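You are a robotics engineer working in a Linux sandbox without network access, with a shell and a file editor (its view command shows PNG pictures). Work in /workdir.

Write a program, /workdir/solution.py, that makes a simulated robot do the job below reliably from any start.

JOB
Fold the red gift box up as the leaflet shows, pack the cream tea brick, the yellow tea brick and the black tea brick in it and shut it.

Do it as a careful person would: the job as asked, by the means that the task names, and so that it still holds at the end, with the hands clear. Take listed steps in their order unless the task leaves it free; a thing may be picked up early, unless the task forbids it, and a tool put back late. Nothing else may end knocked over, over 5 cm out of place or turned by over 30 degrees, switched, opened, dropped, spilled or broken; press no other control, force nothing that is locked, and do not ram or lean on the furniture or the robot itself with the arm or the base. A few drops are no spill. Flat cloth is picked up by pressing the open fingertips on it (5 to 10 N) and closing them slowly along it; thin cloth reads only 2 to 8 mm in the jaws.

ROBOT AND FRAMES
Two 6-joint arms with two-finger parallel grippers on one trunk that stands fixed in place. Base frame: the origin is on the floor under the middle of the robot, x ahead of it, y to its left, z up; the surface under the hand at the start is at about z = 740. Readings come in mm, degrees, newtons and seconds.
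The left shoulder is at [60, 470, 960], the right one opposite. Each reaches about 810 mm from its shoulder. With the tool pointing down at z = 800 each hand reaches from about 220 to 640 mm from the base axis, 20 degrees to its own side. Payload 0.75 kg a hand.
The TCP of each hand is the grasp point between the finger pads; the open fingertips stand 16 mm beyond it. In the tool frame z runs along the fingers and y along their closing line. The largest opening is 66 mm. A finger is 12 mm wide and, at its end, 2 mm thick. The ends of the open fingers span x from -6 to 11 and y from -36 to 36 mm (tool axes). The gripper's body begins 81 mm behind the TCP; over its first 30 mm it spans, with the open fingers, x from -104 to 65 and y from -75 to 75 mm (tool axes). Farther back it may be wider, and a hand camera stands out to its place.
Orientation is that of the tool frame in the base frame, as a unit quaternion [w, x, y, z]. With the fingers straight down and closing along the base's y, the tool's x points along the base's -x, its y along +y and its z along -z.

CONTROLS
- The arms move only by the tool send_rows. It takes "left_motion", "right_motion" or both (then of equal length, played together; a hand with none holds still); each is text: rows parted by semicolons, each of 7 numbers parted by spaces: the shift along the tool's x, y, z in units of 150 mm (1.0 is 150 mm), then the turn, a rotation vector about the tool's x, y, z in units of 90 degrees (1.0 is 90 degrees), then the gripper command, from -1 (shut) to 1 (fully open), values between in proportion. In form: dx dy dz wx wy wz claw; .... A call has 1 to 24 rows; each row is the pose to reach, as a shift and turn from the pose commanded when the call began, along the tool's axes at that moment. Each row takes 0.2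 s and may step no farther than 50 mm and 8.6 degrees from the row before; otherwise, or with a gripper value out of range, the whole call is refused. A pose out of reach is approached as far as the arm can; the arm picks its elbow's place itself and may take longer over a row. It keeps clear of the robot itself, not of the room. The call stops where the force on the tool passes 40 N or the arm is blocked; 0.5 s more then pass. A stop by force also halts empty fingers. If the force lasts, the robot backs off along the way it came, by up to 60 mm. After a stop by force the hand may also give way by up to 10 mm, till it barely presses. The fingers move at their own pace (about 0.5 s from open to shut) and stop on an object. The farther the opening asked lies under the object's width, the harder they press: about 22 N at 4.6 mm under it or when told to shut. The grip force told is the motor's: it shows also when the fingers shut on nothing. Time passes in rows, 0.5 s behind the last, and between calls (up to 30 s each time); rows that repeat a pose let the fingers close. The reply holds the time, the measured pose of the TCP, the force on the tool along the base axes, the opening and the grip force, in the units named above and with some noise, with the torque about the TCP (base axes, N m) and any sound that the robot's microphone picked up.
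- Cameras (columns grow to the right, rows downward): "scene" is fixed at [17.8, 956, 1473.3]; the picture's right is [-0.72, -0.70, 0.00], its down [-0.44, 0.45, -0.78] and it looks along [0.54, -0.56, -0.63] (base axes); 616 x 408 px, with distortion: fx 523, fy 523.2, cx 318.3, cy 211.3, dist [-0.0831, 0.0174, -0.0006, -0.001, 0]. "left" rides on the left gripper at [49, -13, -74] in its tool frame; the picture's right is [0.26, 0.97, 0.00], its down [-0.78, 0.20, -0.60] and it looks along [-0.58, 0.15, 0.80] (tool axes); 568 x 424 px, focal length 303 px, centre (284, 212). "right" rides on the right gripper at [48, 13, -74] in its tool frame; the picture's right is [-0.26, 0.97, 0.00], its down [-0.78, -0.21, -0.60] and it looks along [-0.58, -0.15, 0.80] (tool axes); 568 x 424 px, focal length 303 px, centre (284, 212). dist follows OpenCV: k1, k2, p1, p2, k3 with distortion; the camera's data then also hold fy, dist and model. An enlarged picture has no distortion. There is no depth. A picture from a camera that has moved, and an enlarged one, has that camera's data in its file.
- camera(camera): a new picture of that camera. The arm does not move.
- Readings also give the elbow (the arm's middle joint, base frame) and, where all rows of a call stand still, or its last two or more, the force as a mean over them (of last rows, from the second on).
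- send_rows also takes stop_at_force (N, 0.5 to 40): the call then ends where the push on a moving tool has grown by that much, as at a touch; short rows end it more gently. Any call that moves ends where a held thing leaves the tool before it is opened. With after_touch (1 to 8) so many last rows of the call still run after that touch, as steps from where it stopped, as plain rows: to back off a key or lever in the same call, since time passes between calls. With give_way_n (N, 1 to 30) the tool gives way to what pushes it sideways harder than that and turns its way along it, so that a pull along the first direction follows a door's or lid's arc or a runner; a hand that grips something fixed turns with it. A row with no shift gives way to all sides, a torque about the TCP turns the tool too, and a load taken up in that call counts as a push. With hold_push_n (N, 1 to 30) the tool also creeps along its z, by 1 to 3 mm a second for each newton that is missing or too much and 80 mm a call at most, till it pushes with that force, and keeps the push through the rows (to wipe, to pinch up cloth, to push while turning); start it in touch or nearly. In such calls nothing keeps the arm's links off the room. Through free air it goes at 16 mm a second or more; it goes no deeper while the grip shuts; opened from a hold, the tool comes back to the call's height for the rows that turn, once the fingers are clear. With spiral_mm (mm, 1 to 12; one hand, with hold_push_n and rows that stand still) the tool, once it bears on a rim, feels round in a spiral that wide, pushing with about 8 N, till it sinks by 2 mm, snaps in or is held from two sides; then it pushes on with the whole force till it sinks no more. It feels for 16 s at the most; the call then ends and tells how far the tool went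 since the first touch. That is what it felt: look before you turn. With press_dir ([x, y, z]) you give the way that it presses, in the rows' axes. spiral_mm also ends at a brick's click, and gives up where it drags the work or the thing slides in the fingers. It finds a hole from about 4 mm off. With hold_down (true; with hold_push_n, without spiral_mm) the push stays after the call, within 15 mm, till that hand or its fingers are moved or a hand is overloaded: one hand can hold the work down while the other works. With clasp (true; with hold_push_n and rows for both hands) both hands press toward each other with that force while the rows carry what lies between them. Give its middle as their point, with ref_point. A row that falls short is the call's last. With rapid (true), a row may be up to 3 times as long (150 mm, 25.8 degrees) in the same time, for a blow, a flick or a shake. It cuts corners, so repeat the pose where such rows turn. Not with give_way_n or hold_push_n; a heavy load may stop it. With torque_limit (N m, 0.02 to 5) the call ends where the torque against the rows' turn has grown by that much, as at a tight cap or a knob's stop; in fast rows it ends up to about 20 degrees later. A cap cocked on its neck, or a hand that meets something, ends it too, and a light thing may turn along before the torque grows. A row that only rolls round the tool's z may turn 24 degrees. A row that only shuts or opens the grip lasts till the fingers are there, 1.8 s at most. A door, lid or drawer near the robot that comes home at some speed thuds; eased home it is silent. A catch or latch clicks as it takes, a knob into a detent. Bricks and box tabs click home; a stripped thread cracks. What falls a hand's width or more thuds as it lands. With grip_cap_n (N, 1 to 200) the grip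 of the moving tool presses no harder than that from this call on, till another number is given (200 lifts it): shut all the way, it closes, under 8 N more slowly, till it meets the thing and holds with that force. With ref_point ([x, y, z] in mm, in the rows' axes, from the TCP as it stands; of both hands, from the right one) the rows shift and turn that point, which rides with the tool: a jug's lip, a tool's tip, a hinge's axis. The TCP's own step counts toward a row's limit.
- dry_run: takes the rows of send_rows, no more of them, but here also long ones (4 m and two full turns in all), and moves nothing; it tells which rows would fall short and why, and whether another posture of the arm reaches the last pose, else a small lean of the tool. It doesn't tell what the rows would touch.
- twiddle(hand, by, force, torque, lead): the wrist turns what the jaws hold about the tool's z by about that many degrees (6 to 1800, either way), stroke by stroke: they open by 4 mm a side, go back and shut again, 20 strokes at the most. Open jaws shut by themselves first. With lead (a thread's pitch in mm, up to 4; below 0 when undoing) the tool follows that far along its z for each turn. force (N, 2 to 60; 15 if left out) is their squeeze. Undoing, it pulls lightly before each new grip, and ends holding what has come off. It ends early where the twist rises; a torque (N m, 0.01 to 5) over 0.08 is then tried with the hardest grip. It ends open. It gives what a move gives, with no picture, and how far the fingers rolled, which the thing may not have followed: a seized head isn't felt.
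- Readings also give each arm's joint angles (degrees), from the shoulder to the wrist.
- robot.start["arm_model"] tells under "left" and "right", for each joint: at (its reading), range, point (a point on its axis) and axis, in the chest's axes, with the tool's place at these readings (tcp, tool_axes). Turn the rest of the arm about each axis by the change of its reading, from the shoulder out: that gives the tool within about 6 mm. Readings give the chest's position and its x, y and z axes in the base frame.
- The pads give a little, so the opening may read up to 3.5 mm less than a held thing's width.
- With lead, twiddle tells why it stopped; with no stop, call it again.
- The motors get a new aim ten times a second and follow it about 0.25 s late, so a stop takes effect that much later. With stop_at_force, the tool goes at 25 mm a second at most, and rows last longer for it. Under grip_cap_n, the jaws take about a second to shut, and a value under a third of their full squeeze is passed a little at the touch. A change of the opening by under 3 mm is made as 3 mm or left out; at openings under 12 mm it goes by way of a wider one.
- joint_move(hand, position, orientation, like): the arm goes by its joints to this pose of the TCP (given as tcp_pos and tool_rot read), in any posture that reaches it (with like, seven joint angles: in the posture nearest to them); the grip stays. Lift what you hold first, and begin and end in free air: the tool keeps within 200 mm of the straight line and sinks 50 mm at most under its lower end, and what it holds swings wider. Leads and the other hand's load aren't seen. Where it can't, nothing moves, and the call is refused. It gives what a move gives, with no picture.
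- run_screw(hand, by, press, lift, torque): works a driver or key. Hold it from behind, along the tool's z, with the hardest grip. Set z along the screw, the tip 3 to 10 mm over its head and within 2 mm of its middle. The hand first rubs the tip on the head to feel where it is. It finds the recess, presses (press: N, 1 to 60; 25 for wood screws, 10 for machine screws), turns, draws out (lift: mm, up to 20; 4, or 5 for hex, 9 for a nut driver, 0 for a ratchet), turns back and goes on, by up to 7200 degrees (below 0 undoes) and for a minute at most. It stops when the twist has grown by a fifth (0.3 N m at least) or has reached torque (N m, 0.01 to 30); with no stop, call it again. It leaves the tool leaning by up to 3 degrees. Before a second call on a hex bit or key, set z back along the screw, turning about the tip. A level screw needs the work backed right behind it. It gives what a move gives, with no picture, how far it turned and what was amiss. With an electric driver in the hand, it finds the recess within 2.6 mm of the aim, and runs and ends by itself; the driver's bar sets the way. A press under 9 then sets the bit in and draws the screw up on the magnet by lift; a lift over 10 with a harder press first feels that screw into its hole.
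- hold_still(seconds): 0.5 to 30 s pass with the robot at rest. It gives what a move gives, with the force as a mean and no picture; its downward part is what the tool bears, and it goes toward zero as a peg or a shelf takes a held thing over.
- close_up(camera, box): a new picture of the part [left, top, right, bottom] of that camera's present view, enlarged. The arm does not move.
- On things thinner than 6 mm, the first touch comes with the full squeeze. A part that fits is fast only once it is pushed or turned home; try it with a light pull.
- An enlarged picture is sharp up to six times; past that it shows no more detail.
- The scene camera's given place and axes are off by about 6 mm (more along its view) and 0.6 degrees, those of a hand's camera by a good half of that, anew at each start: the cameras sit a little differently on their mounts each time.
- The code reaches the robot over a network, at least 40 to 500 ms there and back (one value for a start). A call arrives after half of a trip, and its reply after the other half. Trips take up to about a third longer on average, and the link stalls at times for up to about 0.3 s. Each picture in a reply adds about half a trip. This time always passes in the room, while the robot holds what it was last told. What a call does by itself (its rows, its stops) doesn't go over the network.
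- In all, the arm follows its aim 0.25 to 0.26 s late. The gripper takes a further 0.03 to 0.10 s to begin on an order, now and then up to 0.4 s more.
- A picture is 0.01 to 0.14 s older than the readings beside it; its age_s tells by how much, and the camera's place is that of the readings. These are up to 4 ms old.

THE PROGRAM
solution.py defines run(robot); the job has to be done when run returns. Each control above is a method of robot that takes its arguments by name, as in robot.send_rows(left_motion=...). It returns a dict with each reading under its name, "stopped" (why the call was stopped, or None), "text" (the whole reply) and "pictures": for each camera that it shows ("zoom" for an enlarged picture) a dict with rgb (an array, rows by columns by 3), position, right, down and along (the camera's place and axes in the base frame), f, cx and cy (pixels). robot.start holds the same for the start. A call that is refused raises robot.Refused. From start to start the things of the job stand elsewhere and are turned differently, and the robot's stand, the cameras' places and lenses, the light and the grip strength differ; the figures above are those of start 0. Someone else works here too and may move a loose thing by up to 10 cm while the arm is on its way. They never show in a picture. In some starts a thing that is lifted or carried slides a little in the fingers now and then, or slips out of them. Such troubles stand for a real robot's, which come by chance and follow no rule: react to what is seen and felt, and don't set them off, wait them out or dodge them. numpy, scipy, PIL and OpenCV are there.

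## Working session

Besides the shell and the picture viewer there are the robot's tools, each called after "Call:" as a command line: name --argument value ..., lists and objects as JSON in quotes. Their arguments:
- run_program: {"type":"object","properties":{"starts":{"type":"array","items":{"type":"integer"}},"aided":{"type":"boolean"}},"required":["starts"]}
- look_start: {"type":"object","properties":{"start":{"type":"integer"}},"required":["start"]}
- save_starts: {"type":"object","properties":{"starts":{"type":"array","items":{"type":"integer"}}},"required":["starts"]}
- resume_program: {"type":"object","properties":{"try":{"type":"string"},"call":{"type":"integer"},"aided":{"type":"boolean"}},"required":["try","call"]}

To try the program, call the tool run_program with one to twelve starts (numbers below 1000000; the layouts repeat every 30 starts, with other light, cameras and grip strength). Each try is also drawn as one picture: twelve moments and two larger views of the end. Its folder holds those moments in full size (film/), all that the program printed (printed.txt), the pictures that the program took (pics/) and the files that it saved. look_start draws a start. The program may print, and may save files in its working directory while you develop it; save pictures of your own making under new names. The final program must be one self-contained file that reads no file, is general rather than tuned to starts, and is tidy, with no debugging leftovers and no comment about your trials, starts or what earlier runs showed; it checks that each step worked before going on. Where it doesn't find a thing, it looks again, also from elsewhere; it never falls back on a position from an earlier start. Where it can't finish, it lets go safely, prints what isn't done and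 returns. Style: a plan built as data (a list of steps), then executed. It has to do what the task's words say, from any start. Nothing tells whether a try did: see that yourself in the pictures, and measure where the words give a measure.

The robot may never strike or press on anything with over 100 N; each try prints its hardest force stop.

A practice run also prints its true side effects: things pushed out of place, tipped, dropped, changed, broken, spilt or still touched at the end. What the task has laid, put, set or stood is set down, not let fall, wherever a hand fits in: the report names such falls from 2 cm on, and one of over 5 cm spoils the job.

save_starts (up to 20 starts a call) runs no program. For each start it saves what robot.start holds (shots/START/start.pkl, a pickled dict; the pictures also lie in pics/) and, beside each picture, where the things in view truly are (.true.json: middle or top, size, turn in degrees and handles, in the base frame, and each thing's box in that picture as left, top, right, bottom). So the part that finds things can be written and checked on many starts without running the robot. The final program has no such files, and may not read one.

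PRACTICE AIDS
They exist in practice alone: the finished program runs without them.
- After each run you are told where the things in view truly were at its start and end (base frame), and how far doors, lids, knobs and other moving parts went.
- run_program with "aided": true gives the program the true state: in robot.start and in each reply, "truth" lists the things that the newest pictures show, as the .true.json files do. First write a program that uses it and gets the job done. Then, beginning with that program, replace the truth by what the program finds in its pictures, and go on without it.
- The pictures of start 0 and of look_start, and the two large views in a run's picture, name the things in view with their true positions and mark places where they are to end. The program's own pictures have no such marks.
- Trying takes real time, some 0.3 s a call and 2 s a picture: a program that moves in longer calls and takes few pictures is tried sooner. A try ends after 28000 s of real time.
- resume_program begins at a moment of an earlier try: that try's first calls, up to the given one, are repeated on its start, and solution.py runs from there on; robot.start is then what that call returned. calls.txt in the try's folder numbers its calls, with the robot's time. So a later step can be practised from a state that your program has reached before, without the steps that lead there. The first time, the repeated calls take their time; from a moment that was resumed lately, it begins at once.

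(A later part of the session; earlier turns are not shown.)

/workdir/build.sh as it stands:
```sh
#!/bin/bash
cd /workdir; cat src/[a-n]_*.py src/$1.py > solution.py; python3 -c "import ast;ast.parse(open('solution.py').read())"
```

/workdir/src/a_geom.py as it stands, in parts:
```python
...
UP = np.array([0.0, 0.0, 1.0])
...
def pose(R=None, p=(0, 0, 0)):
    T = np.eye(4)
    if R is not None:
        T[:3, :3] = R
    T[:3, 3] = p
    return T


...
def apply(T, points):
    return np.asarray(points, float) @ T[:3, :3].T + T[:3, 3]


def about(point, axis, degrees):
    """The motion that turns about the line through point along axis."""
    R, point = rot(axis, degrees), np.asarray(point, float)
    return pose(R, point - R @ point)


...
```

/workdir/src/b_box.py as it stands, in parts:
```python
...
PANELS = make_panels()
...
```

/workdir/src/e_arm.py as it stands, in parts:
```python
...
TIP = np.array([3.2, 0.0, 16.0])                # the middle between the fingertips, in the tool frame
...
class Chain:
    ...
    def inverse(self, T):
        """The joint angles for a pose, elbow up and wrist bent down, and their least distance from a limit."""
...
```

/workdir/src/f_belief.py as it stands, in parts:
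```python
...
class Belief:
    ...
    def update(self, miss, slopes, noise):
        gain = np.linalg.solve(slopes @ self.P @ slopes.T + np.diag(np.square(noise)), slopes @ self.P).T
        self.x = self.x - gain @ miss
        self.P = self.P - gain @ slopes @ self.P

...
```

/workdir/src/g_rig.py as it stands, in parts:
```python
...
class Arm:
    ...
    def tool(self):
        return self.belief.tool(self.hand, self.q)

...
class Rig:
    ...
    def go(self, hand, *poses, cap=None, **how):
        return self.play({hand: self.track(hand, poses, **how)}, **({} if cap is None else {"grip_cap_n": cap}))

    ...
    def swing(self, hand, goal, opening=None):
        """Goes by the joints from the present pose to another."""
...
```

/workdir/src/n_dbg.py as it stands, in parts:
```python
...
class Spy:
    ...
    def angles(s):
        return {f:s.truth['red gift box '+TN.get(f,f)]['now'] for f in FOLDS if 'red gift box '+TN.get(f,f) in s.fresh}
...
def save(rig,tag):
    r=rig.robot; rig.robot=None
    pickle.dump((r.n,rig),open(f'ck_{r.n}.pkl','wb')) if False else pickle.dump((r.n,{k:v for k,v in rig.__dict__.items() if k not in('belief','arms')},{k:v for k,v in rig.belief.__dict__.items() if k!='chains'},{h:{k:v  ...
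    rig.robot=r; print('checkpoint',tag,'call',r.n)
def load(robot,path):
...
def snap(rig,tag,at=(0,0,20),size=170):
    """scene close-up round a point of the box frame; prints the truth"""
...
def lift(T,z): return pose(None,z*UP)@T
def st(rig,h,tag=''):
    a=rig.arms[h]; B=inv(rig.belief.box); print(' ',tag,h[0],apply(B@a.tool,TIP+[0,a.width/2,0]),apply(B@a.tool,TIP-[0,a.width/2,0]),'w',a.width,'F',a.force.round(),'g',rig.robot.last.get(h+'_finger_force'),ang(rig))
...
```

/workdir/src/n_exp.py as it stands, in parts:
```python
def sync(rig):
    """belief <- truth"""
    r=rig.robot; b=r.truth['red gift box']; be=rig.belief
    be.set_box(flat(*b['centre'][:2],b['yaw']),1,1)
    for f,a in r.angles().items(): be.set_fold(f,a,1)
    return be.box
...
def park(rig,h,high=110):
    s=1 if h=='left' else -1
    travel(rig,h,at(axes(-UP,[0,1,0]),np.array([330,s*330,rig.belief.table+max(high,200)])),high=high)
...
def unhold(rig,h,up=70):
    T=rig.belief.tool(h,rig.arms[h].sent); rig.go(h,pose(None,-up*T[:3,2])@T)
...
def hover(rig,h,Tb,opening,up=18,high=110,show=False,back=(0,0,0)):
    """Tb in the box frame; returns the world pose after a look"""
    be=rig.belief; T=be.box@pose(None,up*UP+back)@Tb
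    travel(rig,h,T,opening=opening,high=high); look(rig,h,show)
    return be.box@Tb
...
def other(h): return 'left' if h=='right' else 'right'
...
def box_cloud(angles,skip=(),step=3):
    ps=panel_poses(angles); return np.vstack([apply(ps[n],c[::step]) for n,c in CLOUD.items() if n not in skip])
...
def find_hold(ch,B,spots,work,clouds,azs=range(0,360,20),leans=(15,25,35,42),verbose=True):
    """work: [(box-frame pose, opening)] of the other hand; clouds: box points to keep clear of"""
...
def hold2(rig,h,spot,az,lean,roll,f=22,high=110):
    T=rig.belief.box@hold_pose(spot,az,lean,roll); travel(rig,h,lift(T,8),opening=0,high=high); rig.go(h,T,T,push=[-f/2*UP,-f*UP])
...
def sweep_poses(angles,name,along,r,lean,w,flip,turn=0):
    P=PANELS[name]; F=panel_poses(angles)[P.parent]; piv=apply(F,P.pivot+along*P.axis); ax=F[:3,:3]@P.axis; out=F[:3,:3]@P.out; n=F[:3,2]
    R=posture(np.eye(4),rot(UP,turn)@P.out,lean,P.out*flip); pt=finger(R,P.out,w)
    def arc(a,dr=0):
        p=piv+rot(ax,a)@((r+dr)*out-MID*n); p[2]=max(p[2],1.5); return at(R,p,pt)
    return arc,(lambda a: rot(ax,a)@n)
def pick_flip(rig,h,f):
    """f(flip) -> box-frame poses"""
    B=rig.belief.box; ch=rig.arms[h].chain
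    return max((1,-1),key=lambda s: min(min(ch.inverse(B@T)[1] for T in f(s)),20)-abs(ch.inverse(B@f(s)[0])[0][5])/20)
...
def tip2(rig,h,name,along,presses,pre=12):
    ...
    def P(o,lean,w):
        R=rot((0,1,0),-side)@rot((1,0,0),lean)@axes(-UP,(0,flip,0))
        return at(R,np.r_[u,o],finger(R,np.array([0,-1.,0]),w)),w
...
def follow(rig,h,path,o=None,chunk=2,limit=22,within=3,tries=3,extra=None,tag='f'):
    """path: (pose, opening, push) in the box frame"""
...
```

```bash
cd /workdir
cat >> src/n_exp.py <<'E'
def sweep4(rig,h,name,top,r,spots,azs,along=0,lean=35,w=24,M=150,flatten=('lid',)):
    be=rig.belief; P=PANELS[name]; an=dict(be.angles); o=other(h); an.update({f:0 for f in flatten}); a0=an[name]
    flip=pick_flip(rig,h,lambda s:[sweep_poses(an,name,along,r,lean,w,s)[0](a) for a in (0,top)])
    arc,nrm=sweep_poses(an,name,along,r,lean,w,flip)
    T=hover(rig,h,arc(0,P.length-r+12),w,up=25); B=be.box; rig.go(h,T); rig.go(h,B@arc(0),speed=6); st(rig,h,'under')
    c=find_hold(rig.arms[o].chain,be.box,spots,[(arc(a),w) for a in np.linspace(0,top,6)],box_cloud(dict(an,**{name:top}),('floor','back','lid')),azs=azs,leans=(25,35,42))[0]
    hold2(rig,o,*c[1:5],f=24); st(rig,h,'held')
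    s=np.r_[np.arange(6,top,8.),top]
    follow(rig,h,[(arc(a),w,nrm(a)*M/r*np.clip((a-a0)/(13+.7*a0),0,1)) for a in s],o,chunk=5,within=2,tries=2)
    s=np.arange(top,.58*(top-13)-12,-10)
    rig.go(h,*[B@arc(a) for a in s],speed=12); rig.go(h,B@pose(None,15*P.out+50*UP)@arc(s[-1]),speed=16); unhold(rig,o); st(rig,h,'rest')
E
cat > src/x_2.py <<'E'
def run(robot):
    rig=load(robot,'041_start12/ck_351.pkl'); be=rig.belief
    snap(rig,'pre',(0,100,20),220); B=sync(rig)
    tip2(rig,'right','left side',35*np.sign(PANELS['left side'].axis[1]),[('lid',29,(45,130,1),0)]); snap(rig,'tipped',(0,100,20),220); sync(rig)
    if be.angles['lid']+be.angles['back']<4: return
    for h,o,s in (('right','left',-1),('left','right',1)):
        name=o+' wing'; P=PANELS[name]; along=(175-P.pivot[1])*P.axis[1]
        park(rig,o); sweep4(rig,h,name,160,27,[(-s*u,172,1) for u in (15,35)],[90+90*s+d for d in (-20,0,20)],along); snap(rig,'swept',(0,150,0),200); sync(rig)
    save(rig,'wings')
E
./build.sh x_2
```

```text
(no output)
```

Call:
resume_program --try "041_start12" --call 351 --aided true

```text
start 12: the program crashed; ended at 582 s after 20 calls; force stops 0; side effects: none; picture: runs/042_start12/film.png
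truly, at the start (base frame, mm): red gift box middle [406.0, 112.0, 741.0], turned 31.0 degrees; tea brick middle [551.0, -61.0, 749.0], turned 58.0 degrees; red gift box inside top [405.0, 113.0, 743.0], turned 31.0 degrees; tea brick middle [279.0, -153.0, 749.0], turned 10.0 degrees; tea brick middle [368.0, -188.0, 749.0], turned 105.0 degrees; red gift box back wall middle [363.0, 185.0, 741.0], turned to -0.0 degrees (shut 90.0, open 0.0); red gift box left back ear middle [257.0, 121.0, 741.0], turned to 0.0 degrees (shut 90.0, open 0.0); red gift box left side middle [299.0, 49.0, 741.0], turned to 0.0 degrees (shut 90.0, open 0.0); red gift box lid middle [323.0, 253.0, 741.0], turned to -0.0 degrees (shut 90.0, open 0.0); red gift box left lid wing middle [224.0, 197.0, 741.0], turned to 0.0 degrees (shut 90.0, open 0.0); red gift box left front ear middle [343.0, -26.0, 741.0], turned to -0.0 degrees (shut 90.0, open 0.0); red gift box front wall middle [449.0, 39.0, 741.0], turned to -0.0 degrees (shut 90.0, open 0.0); red gift box lid flap middle [285.0, 317.0, 741.0], turned to 0.0 degrees (shut 90.0, open 0.0); red gift box right back ear middle [470.0, 247.0, 741.0], turned to 0.0 degrees (shut 90.0, open 0.0); red gift box right lid wing middle [419.0, 313.0, 741.0], turned to 0.0 degrees (shut 90.0, open 0.0); red gift box wall top middle [462.0, 17.0, 741.0], turned to -0.0 degrees (shut 90.0, open 0.0)
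truly, at the end (base frame, mm): red gift box middle [500.0, 24.0, 742.0], turned 91.0 degrees; tea brick middle [573.0, -171.0, 749.0], turned 110.0 degrees; red gift box inside top [498.0, 24.0, 743.0], turned 91.0 degrees; tea brick middle [256.0, -159.0, 749.0], turned 30.0 degrees; tea brick middle [307.0, -217.0, 749.0], turned 138.0 degrees; red gift box left side middle [501.0, -78.0, 765.0], turned to 88.7 degrees (shut 90.0, open 0.0); red gift box left back ear middle [437.0, -54.0, 765.0], turned to 76.5 degrees (shut 90.0, open 0.0); red gift box left front ear middle [559.0, -48.0, 765.0], turned to 89.6 degrees (shut 90.0, open 0.0); red gift box wall top middle [558.0, 25.0, 787.0], turned to 80.3 degrees (shut 90.0, open 0.0); red gift box inner wall middle [554.0, 25.0, 766.0], turned to 98.7 degrees (shut 90.0, open 0.0); red gift box back wall middle [415.0, 23.0, 742.0], turned to -1.5 degrees (shut 90.0, open 0.0); red gift box front wall middle [562.0, 25.0, 764.0], turned to 89.4 degrees (shut 90.0, open 0.0); red gift box left lid wing middle [335.0, -92.0, 747.0], turned to 0.1 degrees (shut 90.0, open 0.0); red gift box lid middle [337.0, 22.0, 746.0], turned to 6.0 degrees (shut 90.0, open 0.0); red gift box right back ear middle [434.0, 101.0, 765.0], turned to 75.7 degrees (shut 90.0, open 0.0); red gift box right side middle [498.0, 126.0, 765.0], turned to 88.7 degrees (shut 90.0, open 0.0)
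truly, parts that move: red gift box back wall turns from 90 (shut) to 0 (open) degrees: -0 at the start, -1.7 to 1.7 on the way, -1.5 at the end; red gift box left back ear turns from 90 (shut) to 0 (open) degrees: 0 at the start, 0 to 76.6 on the way, 76.5 at the end; red gift box left side turns from 90 (shut) to 0 (open) degrees: 0 at the start, 0 to 88.7 on the way, 88.7 at the end; red gift box lid turns from 90 (shut) to 0 (open) degrees: -0 at the start, -0 to 27.5 on the way, 6 at the end; red gift box left lid wing turns from 90 (shut) to 0 (open) degrees: 0 at the start, 0 to 0.1 on the way, 0.1 at the end; red gift box left front ear turns from 90 (shut) to 0 (open) degrees: -0 at the start, -0 to 89.6 on the way, 89.6 at the end; red gift box front wall turns from 90 (shut) to 0 (open) degrees: -0 at the start, -0 to 89.4 on the way, 89.4 at the end; red gift box lid flap turns from 90 (shut) to 0 (open) degrees: 0 at the start, 0 to 0.1 on the way, 0.1 at the end
[352 550s] pre box [499, 23, 742] 91 tilt 0 top=80 rs=88 rbe=75 ls=88 lbe=76
   look right 20 26 shift [ 1.1 -1.4  0.7]
hold ((45, 130, 1), 30, 15, 45, 45, 13, 23, 74)
  tipped r [-99.5  57.   56.4] [-101.3   57.    56.4] w 1.8 F [14. 16. -8.] g 33.4 | [486, 24] t29 front=89 top=80 inner=99 back=2 lid=28 rs=89 rbe=76 ls=89 lfe=90 lbe=77
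  rest r [-92.3  29.   64.6] [-114.2   28.9   64.2] w 21.9 F [-15. -13.   0.] g 0.0 | [500, 24] t0 back=-2 lid=6
[368 577s] tipped box [500, 24, 742] 91 tilt 0 front=89 top=80 inner=98 back=-1 lid=6 rbe=75 ls=88 lfe=89 lbe=76
Traceback (most recent call last):
  File "solution.py", line 1295, in run
    park(rig,o); sweep4(rig,h,name,160,27,[(-s*u,172,1) for u in (15,35)],[90+90*s+d for d in (-20,0,20)],along); snap(rig,'swept',(0,150,0),200); sync(rig)
                 ~~~~~~^^^^^^^^^^^^^^^^^^^^^^^^^^^^^^^^^^^^^^^^^^^^^^^^^^^^^^^^^^^^^^^^^^^^^^^^^^^^^^^^^^^^^^^^^
  File "solution.py", line 1281, in sweep4
    T=hover(rig,h,arc(0,P.length-r+12),w,up=25); B=be.box; rig.go(h,T); rig.go(h,B@arc(0),speed=6); st(rig,h,'under')
  File "solution.py", line 922, in hover
    travel(rig,h,T,opening=opening,high=high); look(rig,h,show)
    ~~~~~~^^^^^^^^^^^^^^^^^^^^^^^^^^^^^^^^^^^
  File "solution.py", line 845, in travel
    if apply(now,TIP)[2]<z-1: rig.go(h,up(now),speed=20)
                              ~~~~~~^^^^^^^^^^^^^^^^^^^^
  File "solution.py", line 699, in go
    return self.play({hand: self.track(hand, poses, **how)}, **({} if cap is None else {"grip_cap_n": cap}))
                            ~~~~~~~~~~^^^^^^^^^^^^^^^^^^^^
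  File "solution.py", line 692, in track
    readings += [arm.reading_for(T) for T in part]
                 ~~~~~~~~~~~~~~~^^^
  File "solution.py", line 612, in reading_for
    raise Trouble(f"the {self.hand} hand does not reach {np.round(T[:3, 3])}")
<run_path>.Trouble: the right hand does not reach [479. -81. 850.]
```

```bash
cd /workdir; cat >> src/n_exp.py <<'E'
def travel(rig,h,T,opening=None,high=110):
    arm=rig.arms[h]; now=rig.belief.tool(h,arm.sent); z=rig.belief.table+high
    def up(A):
        A=lift(A,max(z-apply(A,TIP)[2],0)); ax=np.cross(UP,arm.chain.shoulder-A[:3,3])
        for k in range(8):
            if arm.chain.inverse(A)[1]>4: break
            A=about(apply(A,TIP),ax,2)@A
        return A
    if apply(now,TIP)[2]<z-1: rig.go(h,up(now),speed=20)
    rig.swing(h,up(T),opening=opening); rig.go(h,T,speed=16)
E
sed -i "s/    if be.angles\['lid'\]+be.angles\['back'\]<4: return/    save(rig,'tipped')/" src/x_2.py; ./build.sh x_2
```

```text
(no output)
```

Call:
resume_program --try "041_start12" --call 351 --aided true

```text
start 12: the program ran to its end; ended at 654 s after 69 calls; force stops 0; side effects: none; picture: runs/043_start12/film.png
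truly, at the start (base frame, mm): red gift box middle [406.0, 112.0, 741.0], turned 31.0 degrees; tea brick middle [551.0, -61.0, 749.0], turned 58.0 degrees; red gift box inside top [405.0, 113.0, 743.0], turned 31.0 degrees; tea brick middle [279.0, -153.0, 749.0], turned 10.0 degrees; tea brick middle [368.0, -188.0, 749.0], turned 105.0 degrees; red gift box back wall middle [363.0, 185.0, 741.0], turned to -0.0 degrees (shut 90.0, open 0.0); red gift box left back ear middle [257.0, 121.0, 741.0], turned to 0.0 degrees (shut 90.0, open 0.0); red gift box left side middle [299.0, 49.0, 741.0], turned to 0.0 degrees (shut 90.0, open 0.0); red gift box lid middle [323.0, 253.0, 741.0], turned to -0.0 degrees (shut 90.0, open 0.0); red gift box left lid wing middle [224.0, 197.0, 741.0], turned to 0.0 degrees (shut 90.0, open 0.0); red gift box left front ear middle [343.0, -26.0, 741.0], turned to -0.0 degrees (shut 90.0, open 0.0); red gift box front wall middle [449.0, 39.0, 741.0], turned to -0.0 degrees (shut 90.0, open 0.0); red gift box lid flap middle [285.0, 317.0, 741.0], turned to 0.0 degrees (shut 90.0, open 0.0); red gift box right back ear middle [470.0, 247.0, 741.0], turned to 0.0 degrees (shut 90.0, open 0.0); red gift box right lid wing middle [419.0, 313.0, 741.0], turned to 0.0 degrees (shut 90.0, open 0.0); red gift box wall top middle [462.0, 17.0, 741.0], turned to -0.0 degrees (shut 90.0, open 0.0)
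truly, at the end (base frame, mm): red gift box middle [502.0, 26.0, 742.0], turned 90.0 degrees; tea brick middle [573.0, -171.0, 749.0], turned 110.0 degrees; tea brick middle [256.0, -159.0, 749.0], turned 30.0 degrees; tea brick middle [307.0, -217.0, 749.0], turned 138.0 degrees; red gift box right lid wing middle [337.0, 125.0, 763.0], turned to 83.9 degrees (shut 90.0, open 0.0); red gift box left lid wing middle [337.0, -73.0, 763.0], turned to 81.9 degrees (shut 90.0, open 0.0); red gift box lid middle [338.0, 27.0, 746.0], turned to 5.5 degrees (shut 90.0, open 0.0); red gift box lid flap middle [264.0, 27.0, 753.0], turned to 0.1 degrees (shut 90.0, open 0.0); red gift box back wall middle [417.0, 27.0, 742.0], turned to -0.8 degrees (shut 90.0, open 0.0); red gift box left back ear middle [437.0, -51.0, 765.0], turned to 76.5 degrees (shut 90.0, open 0.0); red gift box right back ear middle [437.0, 104.0, 765.0], turned to 75.7 degrees (shut 90.0, open 0.0); red gift box right side middle [502.0, 128.0, 764.0], turned to 88.7 degrees (shut 90.0, open 0.0); red gift box left side middle [501.0, -76.0, 764.0], turned to 88.7 degrees (shut 90.0, open 0.0); red gift box wall top middle [560.0, 26.0, 787.0], turned to 80.3 degrees (shut 90.0, open 0.0); red gift box inner wall middle [556.0, 26.0, 766.0], turned to 98.7 degrees (shut 90.0, open 0.0); red gift box front wall middle [563.0, 26.0, 764.0], turned to 89.4 degrees (shut 90.0, open 0.0)
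truly, parts that move: red gift box back wall turns from 90 (shut) to 0 (open) degrees: -0 at the start, -0.9 to 2.9 on the way, -0.8 at the end; red gift box left back ear turns from 90 (shut) to 0 (open) degrees: 0 at the start, 0 to 76.6 on the way, 76.5 at the end; red gift box left side turns from 90 (shut) to 0 (open) degrees: 0 at the start, 0 to 88.7 on the way, 88.7 at the end; red gift box lid turns from 90 (shut) to 0 (open) degrees: -0 at the start, -0 to 26.1 on the way, 5.5 at the end; red gift box left lid wing turns from 90 (shut) to 0 (open) degrees: 0 at the start, 0 to 150 on the way, 81.9 at the end; red gift box left front ear turns from 90 (shut) to 0 (open) degrees: -0 at the start, -0 to 89.6 on the way, 89.6 at the end; red gift box front wall turns from 90 (shut) to 0 (open) degrees: -0 at the start, -0 to 89.4 on the way, 89.4 at the end; red gift box lid flap turns from 90 (shut) to 0 (open) degrees: 0 at the start, 0 to 0.1 on the way, 0.1 at the end
74.4   29.8] w 25.2 F [-6. -8.  4.] g 1.1 | [501, 30] t4 lw=65
  f10 f[-0. -2.] lag[0. 3.] r [-69.1 174.7  35.9] [-89.8 174.7  21.5] w 25.2 F [ -6. -12.   7.] g 1.0 | [501, 30] t4 lw=87
  f10 f[ 1. -1.] lag[1. 3.] r [-68.  174.6  36.1] [-88.9 174.6  21.6] w 25.5 F [ -6. -13.   4.] g 2.1 | [501, 30] t4 lw=89
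  f15 f[ 2. -1.] lag[ 0. -2.] r [-51.3 174.7  28.2] [-71.4 174.6  13.9] w 24.6 F [ -5. -10.   7.] g 0.0 | [501, 30] t4 lw=143
  f15 f[ 2. -2.] lag[ 0. -1.] r [-50.9 174.8  27.7] [-71.  174.7  13.4] w 24.6 F [-2. -7.  9.] g 0.0 | [501, 30] t4 lw=145
  f20 f[ 3. -1.] lag[ 0. -1.] r [-50.2 174.7  26.6] [-70.2 174.6  12.2] w 24.6 F [ 0. -4.  7.] g 0.1 | [501, 30] t4 lw=149
  f20 f[ 4. -0.] lag[-0. -0.] r [-51.7 175.3  25.4] [-71.8 175.1  11.3] w 24.6 F [-3. -5.  7.] g 0.0 | [501, 30] t4 
  rest r [-96.7 175.5  91.3] [-117.1  175.3   77. ] w 24.9 F [ 6.  6. -5.] g 0.0 | [501, 30] t0 lw=82
[395 615s] swept box [501, 30, 742] 89 tilt 0 top=80 inner=98 back=0 lid=5 rs=88 rbe=75 rw=1 ls=88 lbe=76 lw=81
   look left 59 72 shift [0.9 0.1 0.2]
  under l [130.8 171.7   1.3] [111.1 171.7  15. ] w 24.0 F [-5. 14. 13.] g 0.1 | [501, 30] t0 
hold ((-15, 172, 1), 180, 25, 0, 57, 28, 22, 57)
  held l [126.2 172.6   1. ] [106.5 172.7  14.8] w 24.0 F [-2.  4.  5.] g 0.4 | [501, 26] t5 rw=5
  f0 f[0. 4.] lag[2. 2.] l [124.1 173.3  12.5] [103.6 173.3  26.7] w 24.9 F [ -0.   6. -10.] g 3.3 | [501, 26] t5 rw=23
  f0 f[2. 5.] lag[ 2. -0.] l [123.2 173.1  15.2] [102.5 173.1  29.5] w 25.2 F [ -1.   9. -10.] g 3.4 | [501, 26] t5 rw=27
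  f5 f[3. 0.] lag[ 0. -2.] l [103.3 175.2  28. ] [ 83.2 175.3  42.3] w 24.6 F [-1.  6. -5.] g 1.9 | [501, 26] t5 rw=68
  f5 f[ 2. -2.] lag[ 0. -3.] l [102.9 175.1  28.3] [ 82.8 175.3  42.5] w 24.6 F [ 1.  4. -5.] g 1.7 | [501, 26] t5 
  f10 f[ 1. -7.] lag[-1.  2.] l [ 87.  176.6  22.1] [ 67.  176.6  36. ] w 24.3 F [-6. 10.  6.] g 0.8 | [501, 26] t5 rw=105
  f10 f[ 1. -6.] lag[-1.  2.] l [ 86.4 176.6  21.9] [ 66.5 176.6  35.8] w 24.3 F [-6. 11.  5.] g 1.9 | [501, 26] t5 rw=106
  f15 f[ 1. -7.] lag[-1. -0.] l [ 72.4 176.4  11.5] [ 53.  176.4  25.1] w 23.7 F [-4.  8.  8.] g 0.0 | [501, 26] t5 rw=156
  f20 f[-0. -7.] lag[-1.  0.] l [ 71.8 176.5  10.4] [ 52.3 176.5  24. ] w 23.7 F [-6.  7.  8.] g 0.0 | [501, 26] t5 rw=160
  rest l [119.7 175.5  75.8] [100.1 175.5  89.6] w 24.0 F [ 6. -6. -6.] g 0.1 | [502, 26] t0 rw=84
[420 654s] swept box [502, 26, 742] 90 tilt 0 top=80 inner=98 back=0 lid=5 rs=88 rbe=75 rw=83 ls=88 lbe=76 lw=81
checkpoint wings call 420
```

```bash
cd /workdir; ls; cat build.sh; wc -l src/*
```

```text
an1.py
an2.py
an3.py
an4.py
an5.py
an6.py
an_g.py
build.sh
dev.py
dv.py
pics
runs
shots
sn.py
solution.py
src
start0
tmp
#!/bin/bash
cd /workdir; cat src/[a-n]_*.py src/$1.py > solution.py; python3 -c "import ast;ast.parse(open('solution.py').read())"
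   72 src/a_geom.py
   66 src/b_box.py
   55 src/c_view.py
   83 src/d_fit.py
  100 src/e_arm.py
  187 src/f_belief.py
  185 src/g_rig.py
   77 src/n_dbg.py
  472 src/n_exp.py
   25 src/x_1.py
    9 src/x_2.py
   52 src/x_calib.py
   23 src/x_fric.py
 1406 total
```

```bash
cd /workdir; cat src/a_geom.py src/b_box.py src/c_view.py src/d_fit.py
```

```text
import numpy as np
import cv2
from scipy import linalg, ndimage
from scipy.spatial.transform import Rotation

UP = np.array([0.0, 0.0, 1.0])


# ---------------------------------------------------------------- rigid poses

def unit(v):
    v = np.asarray(v, float)
    return v / np.linalg.norm(v)


def rot(axis, degrees):
    return cv2.Rodrigues(unit(axis) * np.radians(degrees))[0]


def pose(R=None, p=(0, 0, 0)):
    T = np.eye(4)
    if R is not None:
        T[:3, :3] = R
    T[:3, 3] = p
    return T


def inv(T):
    return pose(T[:3, :3].T, -T[:3, :3].T @ T[:3, 3])


def apply(T, points):
    return np.asarray(points, float) @ T[:3, :3].T + T[:3, 3]


def about(point, axis, degrees):
    """The motion that turns about the line through point along axis."""
    R, point = rot(axis, degrees), np.asarray(point, float)
    return pose(R, point - R @ point)


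def twist(x):
    """A small motion from a shift (mm) and a rotation vector (degrees)."""
    return pose(cv2.Rodrigues(np.radians(x[3:6]))[0], x[:3])


def untwist(T):
    return np.r_[T[:3, 3], np.degrees(Rotation.from_matrix(T[:3, :3]).as_rotvec())]


def blend(A, B, s):
    turn = Rotation.from_matrix(A[:3, :3].T @ B[:3, :3]).as_rotvec()
    return pose(A[:3, :3] @ Rotation.from_rotvec(s * turn).as_matrix(), (1 - s) * A[:3, 3] + s * B[:3, 3])


def axes(z, y):
    """Tool axes with the fingers along z that close, as nearly as may be, along y."""
    z = unit(z)
    x = unit(np.cross(y, z))
    return np.column_stack([x, np.cross(z, x), z])


def flat(x, y, yaw, z=0.0):
    return pose(rot(UP, yaw), (x, y, z))


def yaw_of(T):
    return float(np.degrees(np.arctan2(T[1, 0], T[0, 0])))


def wrap(degrees):
    return (degrees + 180.0) % 360.0 - 180.0


# ---------------------------------------------------------------- the box
# Box frame: origin on the table under the floor's middle, x to the right side, y to the lid.

CARD = 3.0
MID = CARD / 2


class Panel:
    """A flat piece of the blank; it turns upward about its crease, which is its outline's last edge."""

    def __init__(self, parent, outline, creases=()):
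        self.parent = parent
        self.outline = np.array(outline, float)
        a, b = self.outline[-1], self.outline[0]
        self.pivot = np.r_[(a + b) / 2, MID]
        along = unit(np.r_[b - a, 0])
        out = np.cross(UP, along)
        self.out = out * np.sign(out[:2] @ (self.outline.mean(0) - a))
        self.axis = np.cross(self.out, UP)
        self.length = float(((self.outline - a) @ self.out[:2]).max())
        self.creases = set(creases) | {len(outline) - 1}


def both_halves(half):
    return half + [(-x, y) for x, y in reversed(half)]


def make_panels():
    panels = {
        "floor": Panel(None, both_halves([(101.5, -61.5), (101.5, 61.5)]), (0, 1, 2)),
        "front": Panel("floor", both_halves([(102.2, -61.5), (102.2, -106.5)]), (1,)),
        "top": Panel("front", both_halves([(98.6, -106.5), (98.5, -113.3)]), (1,)),
        "inner": Panel("top", both_halves([(98.5, -113.3), (95.7, -156.8), (73, -156.8), (71.3, -159.8),
                                           (40.2, -159.8), (38.5, -156.8)])),
        "back": Panel("floor", both_halves([(101, 61.5), (101, 106.5)]), (1,)),
        "lid": Panel("back", both_halves([(97.3, 106.5), (97.3, 219.5)]), (0, 1, 2)),
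        "flap": Panel("lid", both_halves([(91.6, 219.5), (80.5, 255.7)])),
    }
    for name, s in (("right", 1), ("left", -1)):
        def mirrored(points):
            return [(s * x, y) for x, y in points]
        panels[name + " side"] = Panel(
            "floor", mirrored([(101.5, -58.2), (146, -58.2), (146, 58.2), (101.5, 58.2)]), (0, 2))
        panels[name + " front ear"] = Panel(
            name + " side", mirrored([(104.6, -58.2), (104.6, -117.1), (134.4, -117.1), (144.2, -97.2), (144.2, -58.2)]))
        panels[name + " back ear"] = Panel(
            name + " side", mirrored([(104.6, 58.2), (104.6, 110), (134.4, 110), (144.2, 90.2), (144.2, 58.2)]))
        panels[name + " wing"] = Panel(
            "lid", mirrored([(97.3, 112.6), (102.7, 112.8), (112.4, 119), (121.8, 131), (133.6, 152.3),
                             (133.6, 197.5), (97.3, 212.8)]))
    return panels


PANELS = make_panels()
SLOTS = [np.array([(s * 37.4, -53), (s * 74.2, -53), (s * 74.2, -57.3), (s * 37.4, -57.3)]) for s in (1, -1)]


def panel_poses(angles):
    """For each panel, the motion from its place in the flat blank to its place at these fold angles."""
    poses = {}
    for name, panel in PANELS.items():
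        poses[name] = np.eye(4) if panel.parent is None else \
            poses[panel.parent] @ about(panel.pivot, panel.axis, angles.get(name, 0.0))
    return poses


# ---------------------------------------------------------------- pictures

class View:
    """One picture with its lens; `read` is the camera's pose as the robot gives it."""

    def __init__(self, name, picture):
        self.name = name
        self.rgb = np.asarray(picture["rgb"])[..., :3]
        given = np.column_stack([picture["right"], picture["down"], picture["along"]])
        left, _, right = np.linalg.svd(given)
        self.read = pose(left @ right, picture["position"])
        self.f = np.array([picture["f"], picture.get("fy", picture["f"])], float)
        self.centre = np.array([picture["cx"], picture["cy"]], float) - 0.5
        self.dist = picture.get("dist")
        self.height, self.width = self.rgb.shape[:2]
        self.hidden = np.zeros((self.height, self.width), bool)
        smooth = cv2.GaussianBlur(self.rgb.astype(np.float32), (0, 0), 0.8)
        self.smooth = smooth
        self.redness = smooth[..., 0] - (smooth[..., 1] + smooth[..., 2]) / 2
        self.red_share = self.redness / (smooth[..., 0] + 8)

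    def project(self, points):
        """Pixels of points that are given in the camera's frame."""
        xy = points[..., :2] / np.maximum(points[..., 2:], 1.0)
        if self.dist is not None:
            k1, k2, p1, p2, k3 = self.dist
            x, y = xy[..., 0], xy[..., 1]
            r2 = np.minimum(x * x + y * y, 1.5)
            gain = 1 + r2 * (k1 + r2 * (k2 + r2 * k3))
            xy = np.stack([x * gain + 2 * p1 * x * y + p2 * (r2 + 2 * x * x),
                           y * gain + p1 * (r2 + 2 * y * y) + 2 * p2 * x * y], -1)
        return xy * self.f + self.centre

    def shows(self, pixels, margin=2):
        x, y = pixels[..., 0], pixels[..., 1]
        inside = (x >= margin) & (x < self.width - 1 - margin) & (y >= margin) & (y < self.height - 1 - margin)
        return inside & ~self.hidden[np.clip(y, 0, self.height - 1).astype(int), np.clip(x, 0, self.width - 1).astype(int)]

    @staticmethod
    def sample(image, pixels):
        return ndimage.map_coordinates(image, [pixels[..., 1], pixels[..., 0]], order=1, mode="nearest")

    def hide(self, camera, hulls, margin=5):
        """Marks what these convex bodies cover."""
        mask = np.zeros(self.hidden.shape, np.uint8)
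        for hull in hulls:
            seen = apply(inv(camera), hull)
            near, far = seen[seen[:, 2] < 8], seen[seen[:, 2] >= 8]
            cuts = [a + (b - a) * (8 - a[2]) / (b[2] - a[2]) for a in near for b in far]
            if len(far):
                pixels = np.clip(self.project(np.vstack([far] + cuts)), -20000, 20000)
                cv2.fillConvexPoly(mask, cv2.convexHull(np.int32(pixels)), 1)
        self.hidden |= cv2.dilate(mask, np.ones((2 * margin + 1,) * 2, np.uint8)) > 0


# ---------------------------------------------------------------- fitting the box to pictures

def make_rim(spacing=4.0):
    """Points along the cut edges of the blank, with each edge's outward normal and its panel."""
    points, normals, owners = [], [], []
    for index, panel in enumerate(PANELS.values()):
        ring = panel.outline
        sense = np.sign(np.sum(ring[:, 0] * np.roll(ring[:, 1], -1) - ring[:, 1] * np.roll(ring[:, 0], -1)))
        for k, a in enumerate(ring):
            edge = ring[(k + 1) % len(ring)] - a
            count = int(np.linalg.norm(edge) / spacing)
            if k in panel.creases:
                continue
            for s in (np.arange(count) + 0.5) / max(count, 1):
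                points.append(np.r_[a + s * edge, MID])
                normals.append(sense * unit([edge[1], -edge[0], 0]))
                owners.append(index)
    return np.array(points), np.array(normals), np.array(owners)


RIM, RIM_NORMAL, RIM_OWNER = make_rim()


def inside_outline(outline, xy):
    a, b = outline, np.roll(outline, -1, 0)
    x, y = xy[..., :1], xy[..., 1:2]
    rise = np.where(b[:, 1] == a[:, 1], 1e-9, b[:, 1] - a[:, 1])
    crossed = ((a[:, 1] > y) != (b[:, 1] > y)) & (x < a[:, 0] + (y - a[:, 1]) * (b[:, 0] - a[:, 0]) / rise)
    return crossed.sum(-1) % 2 == 1


def first_hit(poses, eye, targets, skip):
    """How far along the rays from eye to targets (1 is at the target) a panel other than `skip` is met."""
    nearest = np.full(len(targets), np.inf)
    for index, (name, panel) in enumerate(PANELS.items()):
        back = inv(poses[name])
        start, ray = apply(back, eye), (targets - eye) @ back[:3, :3].T
        face = MID + MID * np.sign(start[2] - MID)
        s = (face - start[2]) / np.where(np.abs(ray[:, 2]) < 1e-9, 1e-9, ray[:, 2])
        hit = (s > 0) & (skip != index) & inside_outline(panel.outline, start[:2] + s[:, None] * ray[:, :2])
        nearest = np.where(hit, np.minimum(nearest, s), nearest)
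    return nearest


def place_points(poses, points, owners):
    stack = np.array(list(poses.values()))[owners]
    return np.einsum("nij,nj->ni", stack[:, :3, :3], points) + stack[:, :3, 3]


def match_rim(view, camera, angles, reach):
    """Finds, near each rim point that the camera (a pose in the box frame) sees, where the red face ends."""
    poses, eye, back = panel_poses(angles), camera[:3, 3], inv(camera)
    stack = np.array(list(poses.values()))[RIM_OWNER]
    sight = eye - place_points(poses, RIM, RIM_OWNER)
    facing = np.einsum("ni,ni->n", stack[:, :3, 2], sight) / np.linalg.norm(sight, axis=1)
    points = RIM + np.outer(np.sign(facing), UP) * MID
    placed = place_points(poses, points, RIM_OWNER)
    seen = apply(back, placed)
    pixels = view.project(seen)
    outward = view.project(apply(back, place_points(poses, points + RIM_NORMAL, RIM_OWNER))) - pixels
    along = view.project(apply(back, place_points(poses, points + np.cross(UP, RIM_NORMAL), RIM_OWNER))) - pixels
    normal = np.c_[along[:, 1], -along[:, 0]] / (np.linalg.norm(along, axis=1, keepdims=True) + 1e-9)
    normal *= np.sign(np.sum(normal * outward, 1, keepdims=True))
    keep = (seen[:, 2] > 30) & (np.abs(facing) > 0.12) & view.shows(pixels)
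    keep &= first_hit(poses, eye, placed, RIM_OWNER) > 0.99
    index = np.flatnonzero(keep)
    steps = np.arange(-reach - 1.0, reach + 1.01, 0.5)
    line = pixels[index, None] + steps[:, None] * normal[index, None]
    profile = view.sample(view.redness, line)
    fall = (profile[:, :-4] - profile[:, 4:]) / (np.maximum(profile[:, :-4], 0) + 12)
    fall *= view.shows(line[:, 2:-2]) & (view.sample(view.red_share, line[:, :-4]) > 0.25)
    slope = (profile[:, 1:-3] - profile[:, 3:-1]) * (fall > 0.12)
    steps = steps[2:-2]
    best = np.argmax(slope * np.exp(-0.5 * (steps / reach) ** 2), 1)
    rows = np.arange(len(index))
    inner = np.clip(best, 1, len(steps) - 2)
    low, mid, high = (slope[rows, inner + k] for k in (-1, 0, 1))
    offset = steps[best] + 0.5 * np.clip(0.5 * (low - high) / np.minimum(low - 2 * mid + high, -1e-6), -1, 1)
    found = (slope[rows, best] > 1.5) & (best == inner)
    sought, index = RIM_OWNER[index], index[found]
    return (points[index], RIM_OWNER[index], normal[index], pixels[index] + offset[found, None] * normal[index]), sought
```

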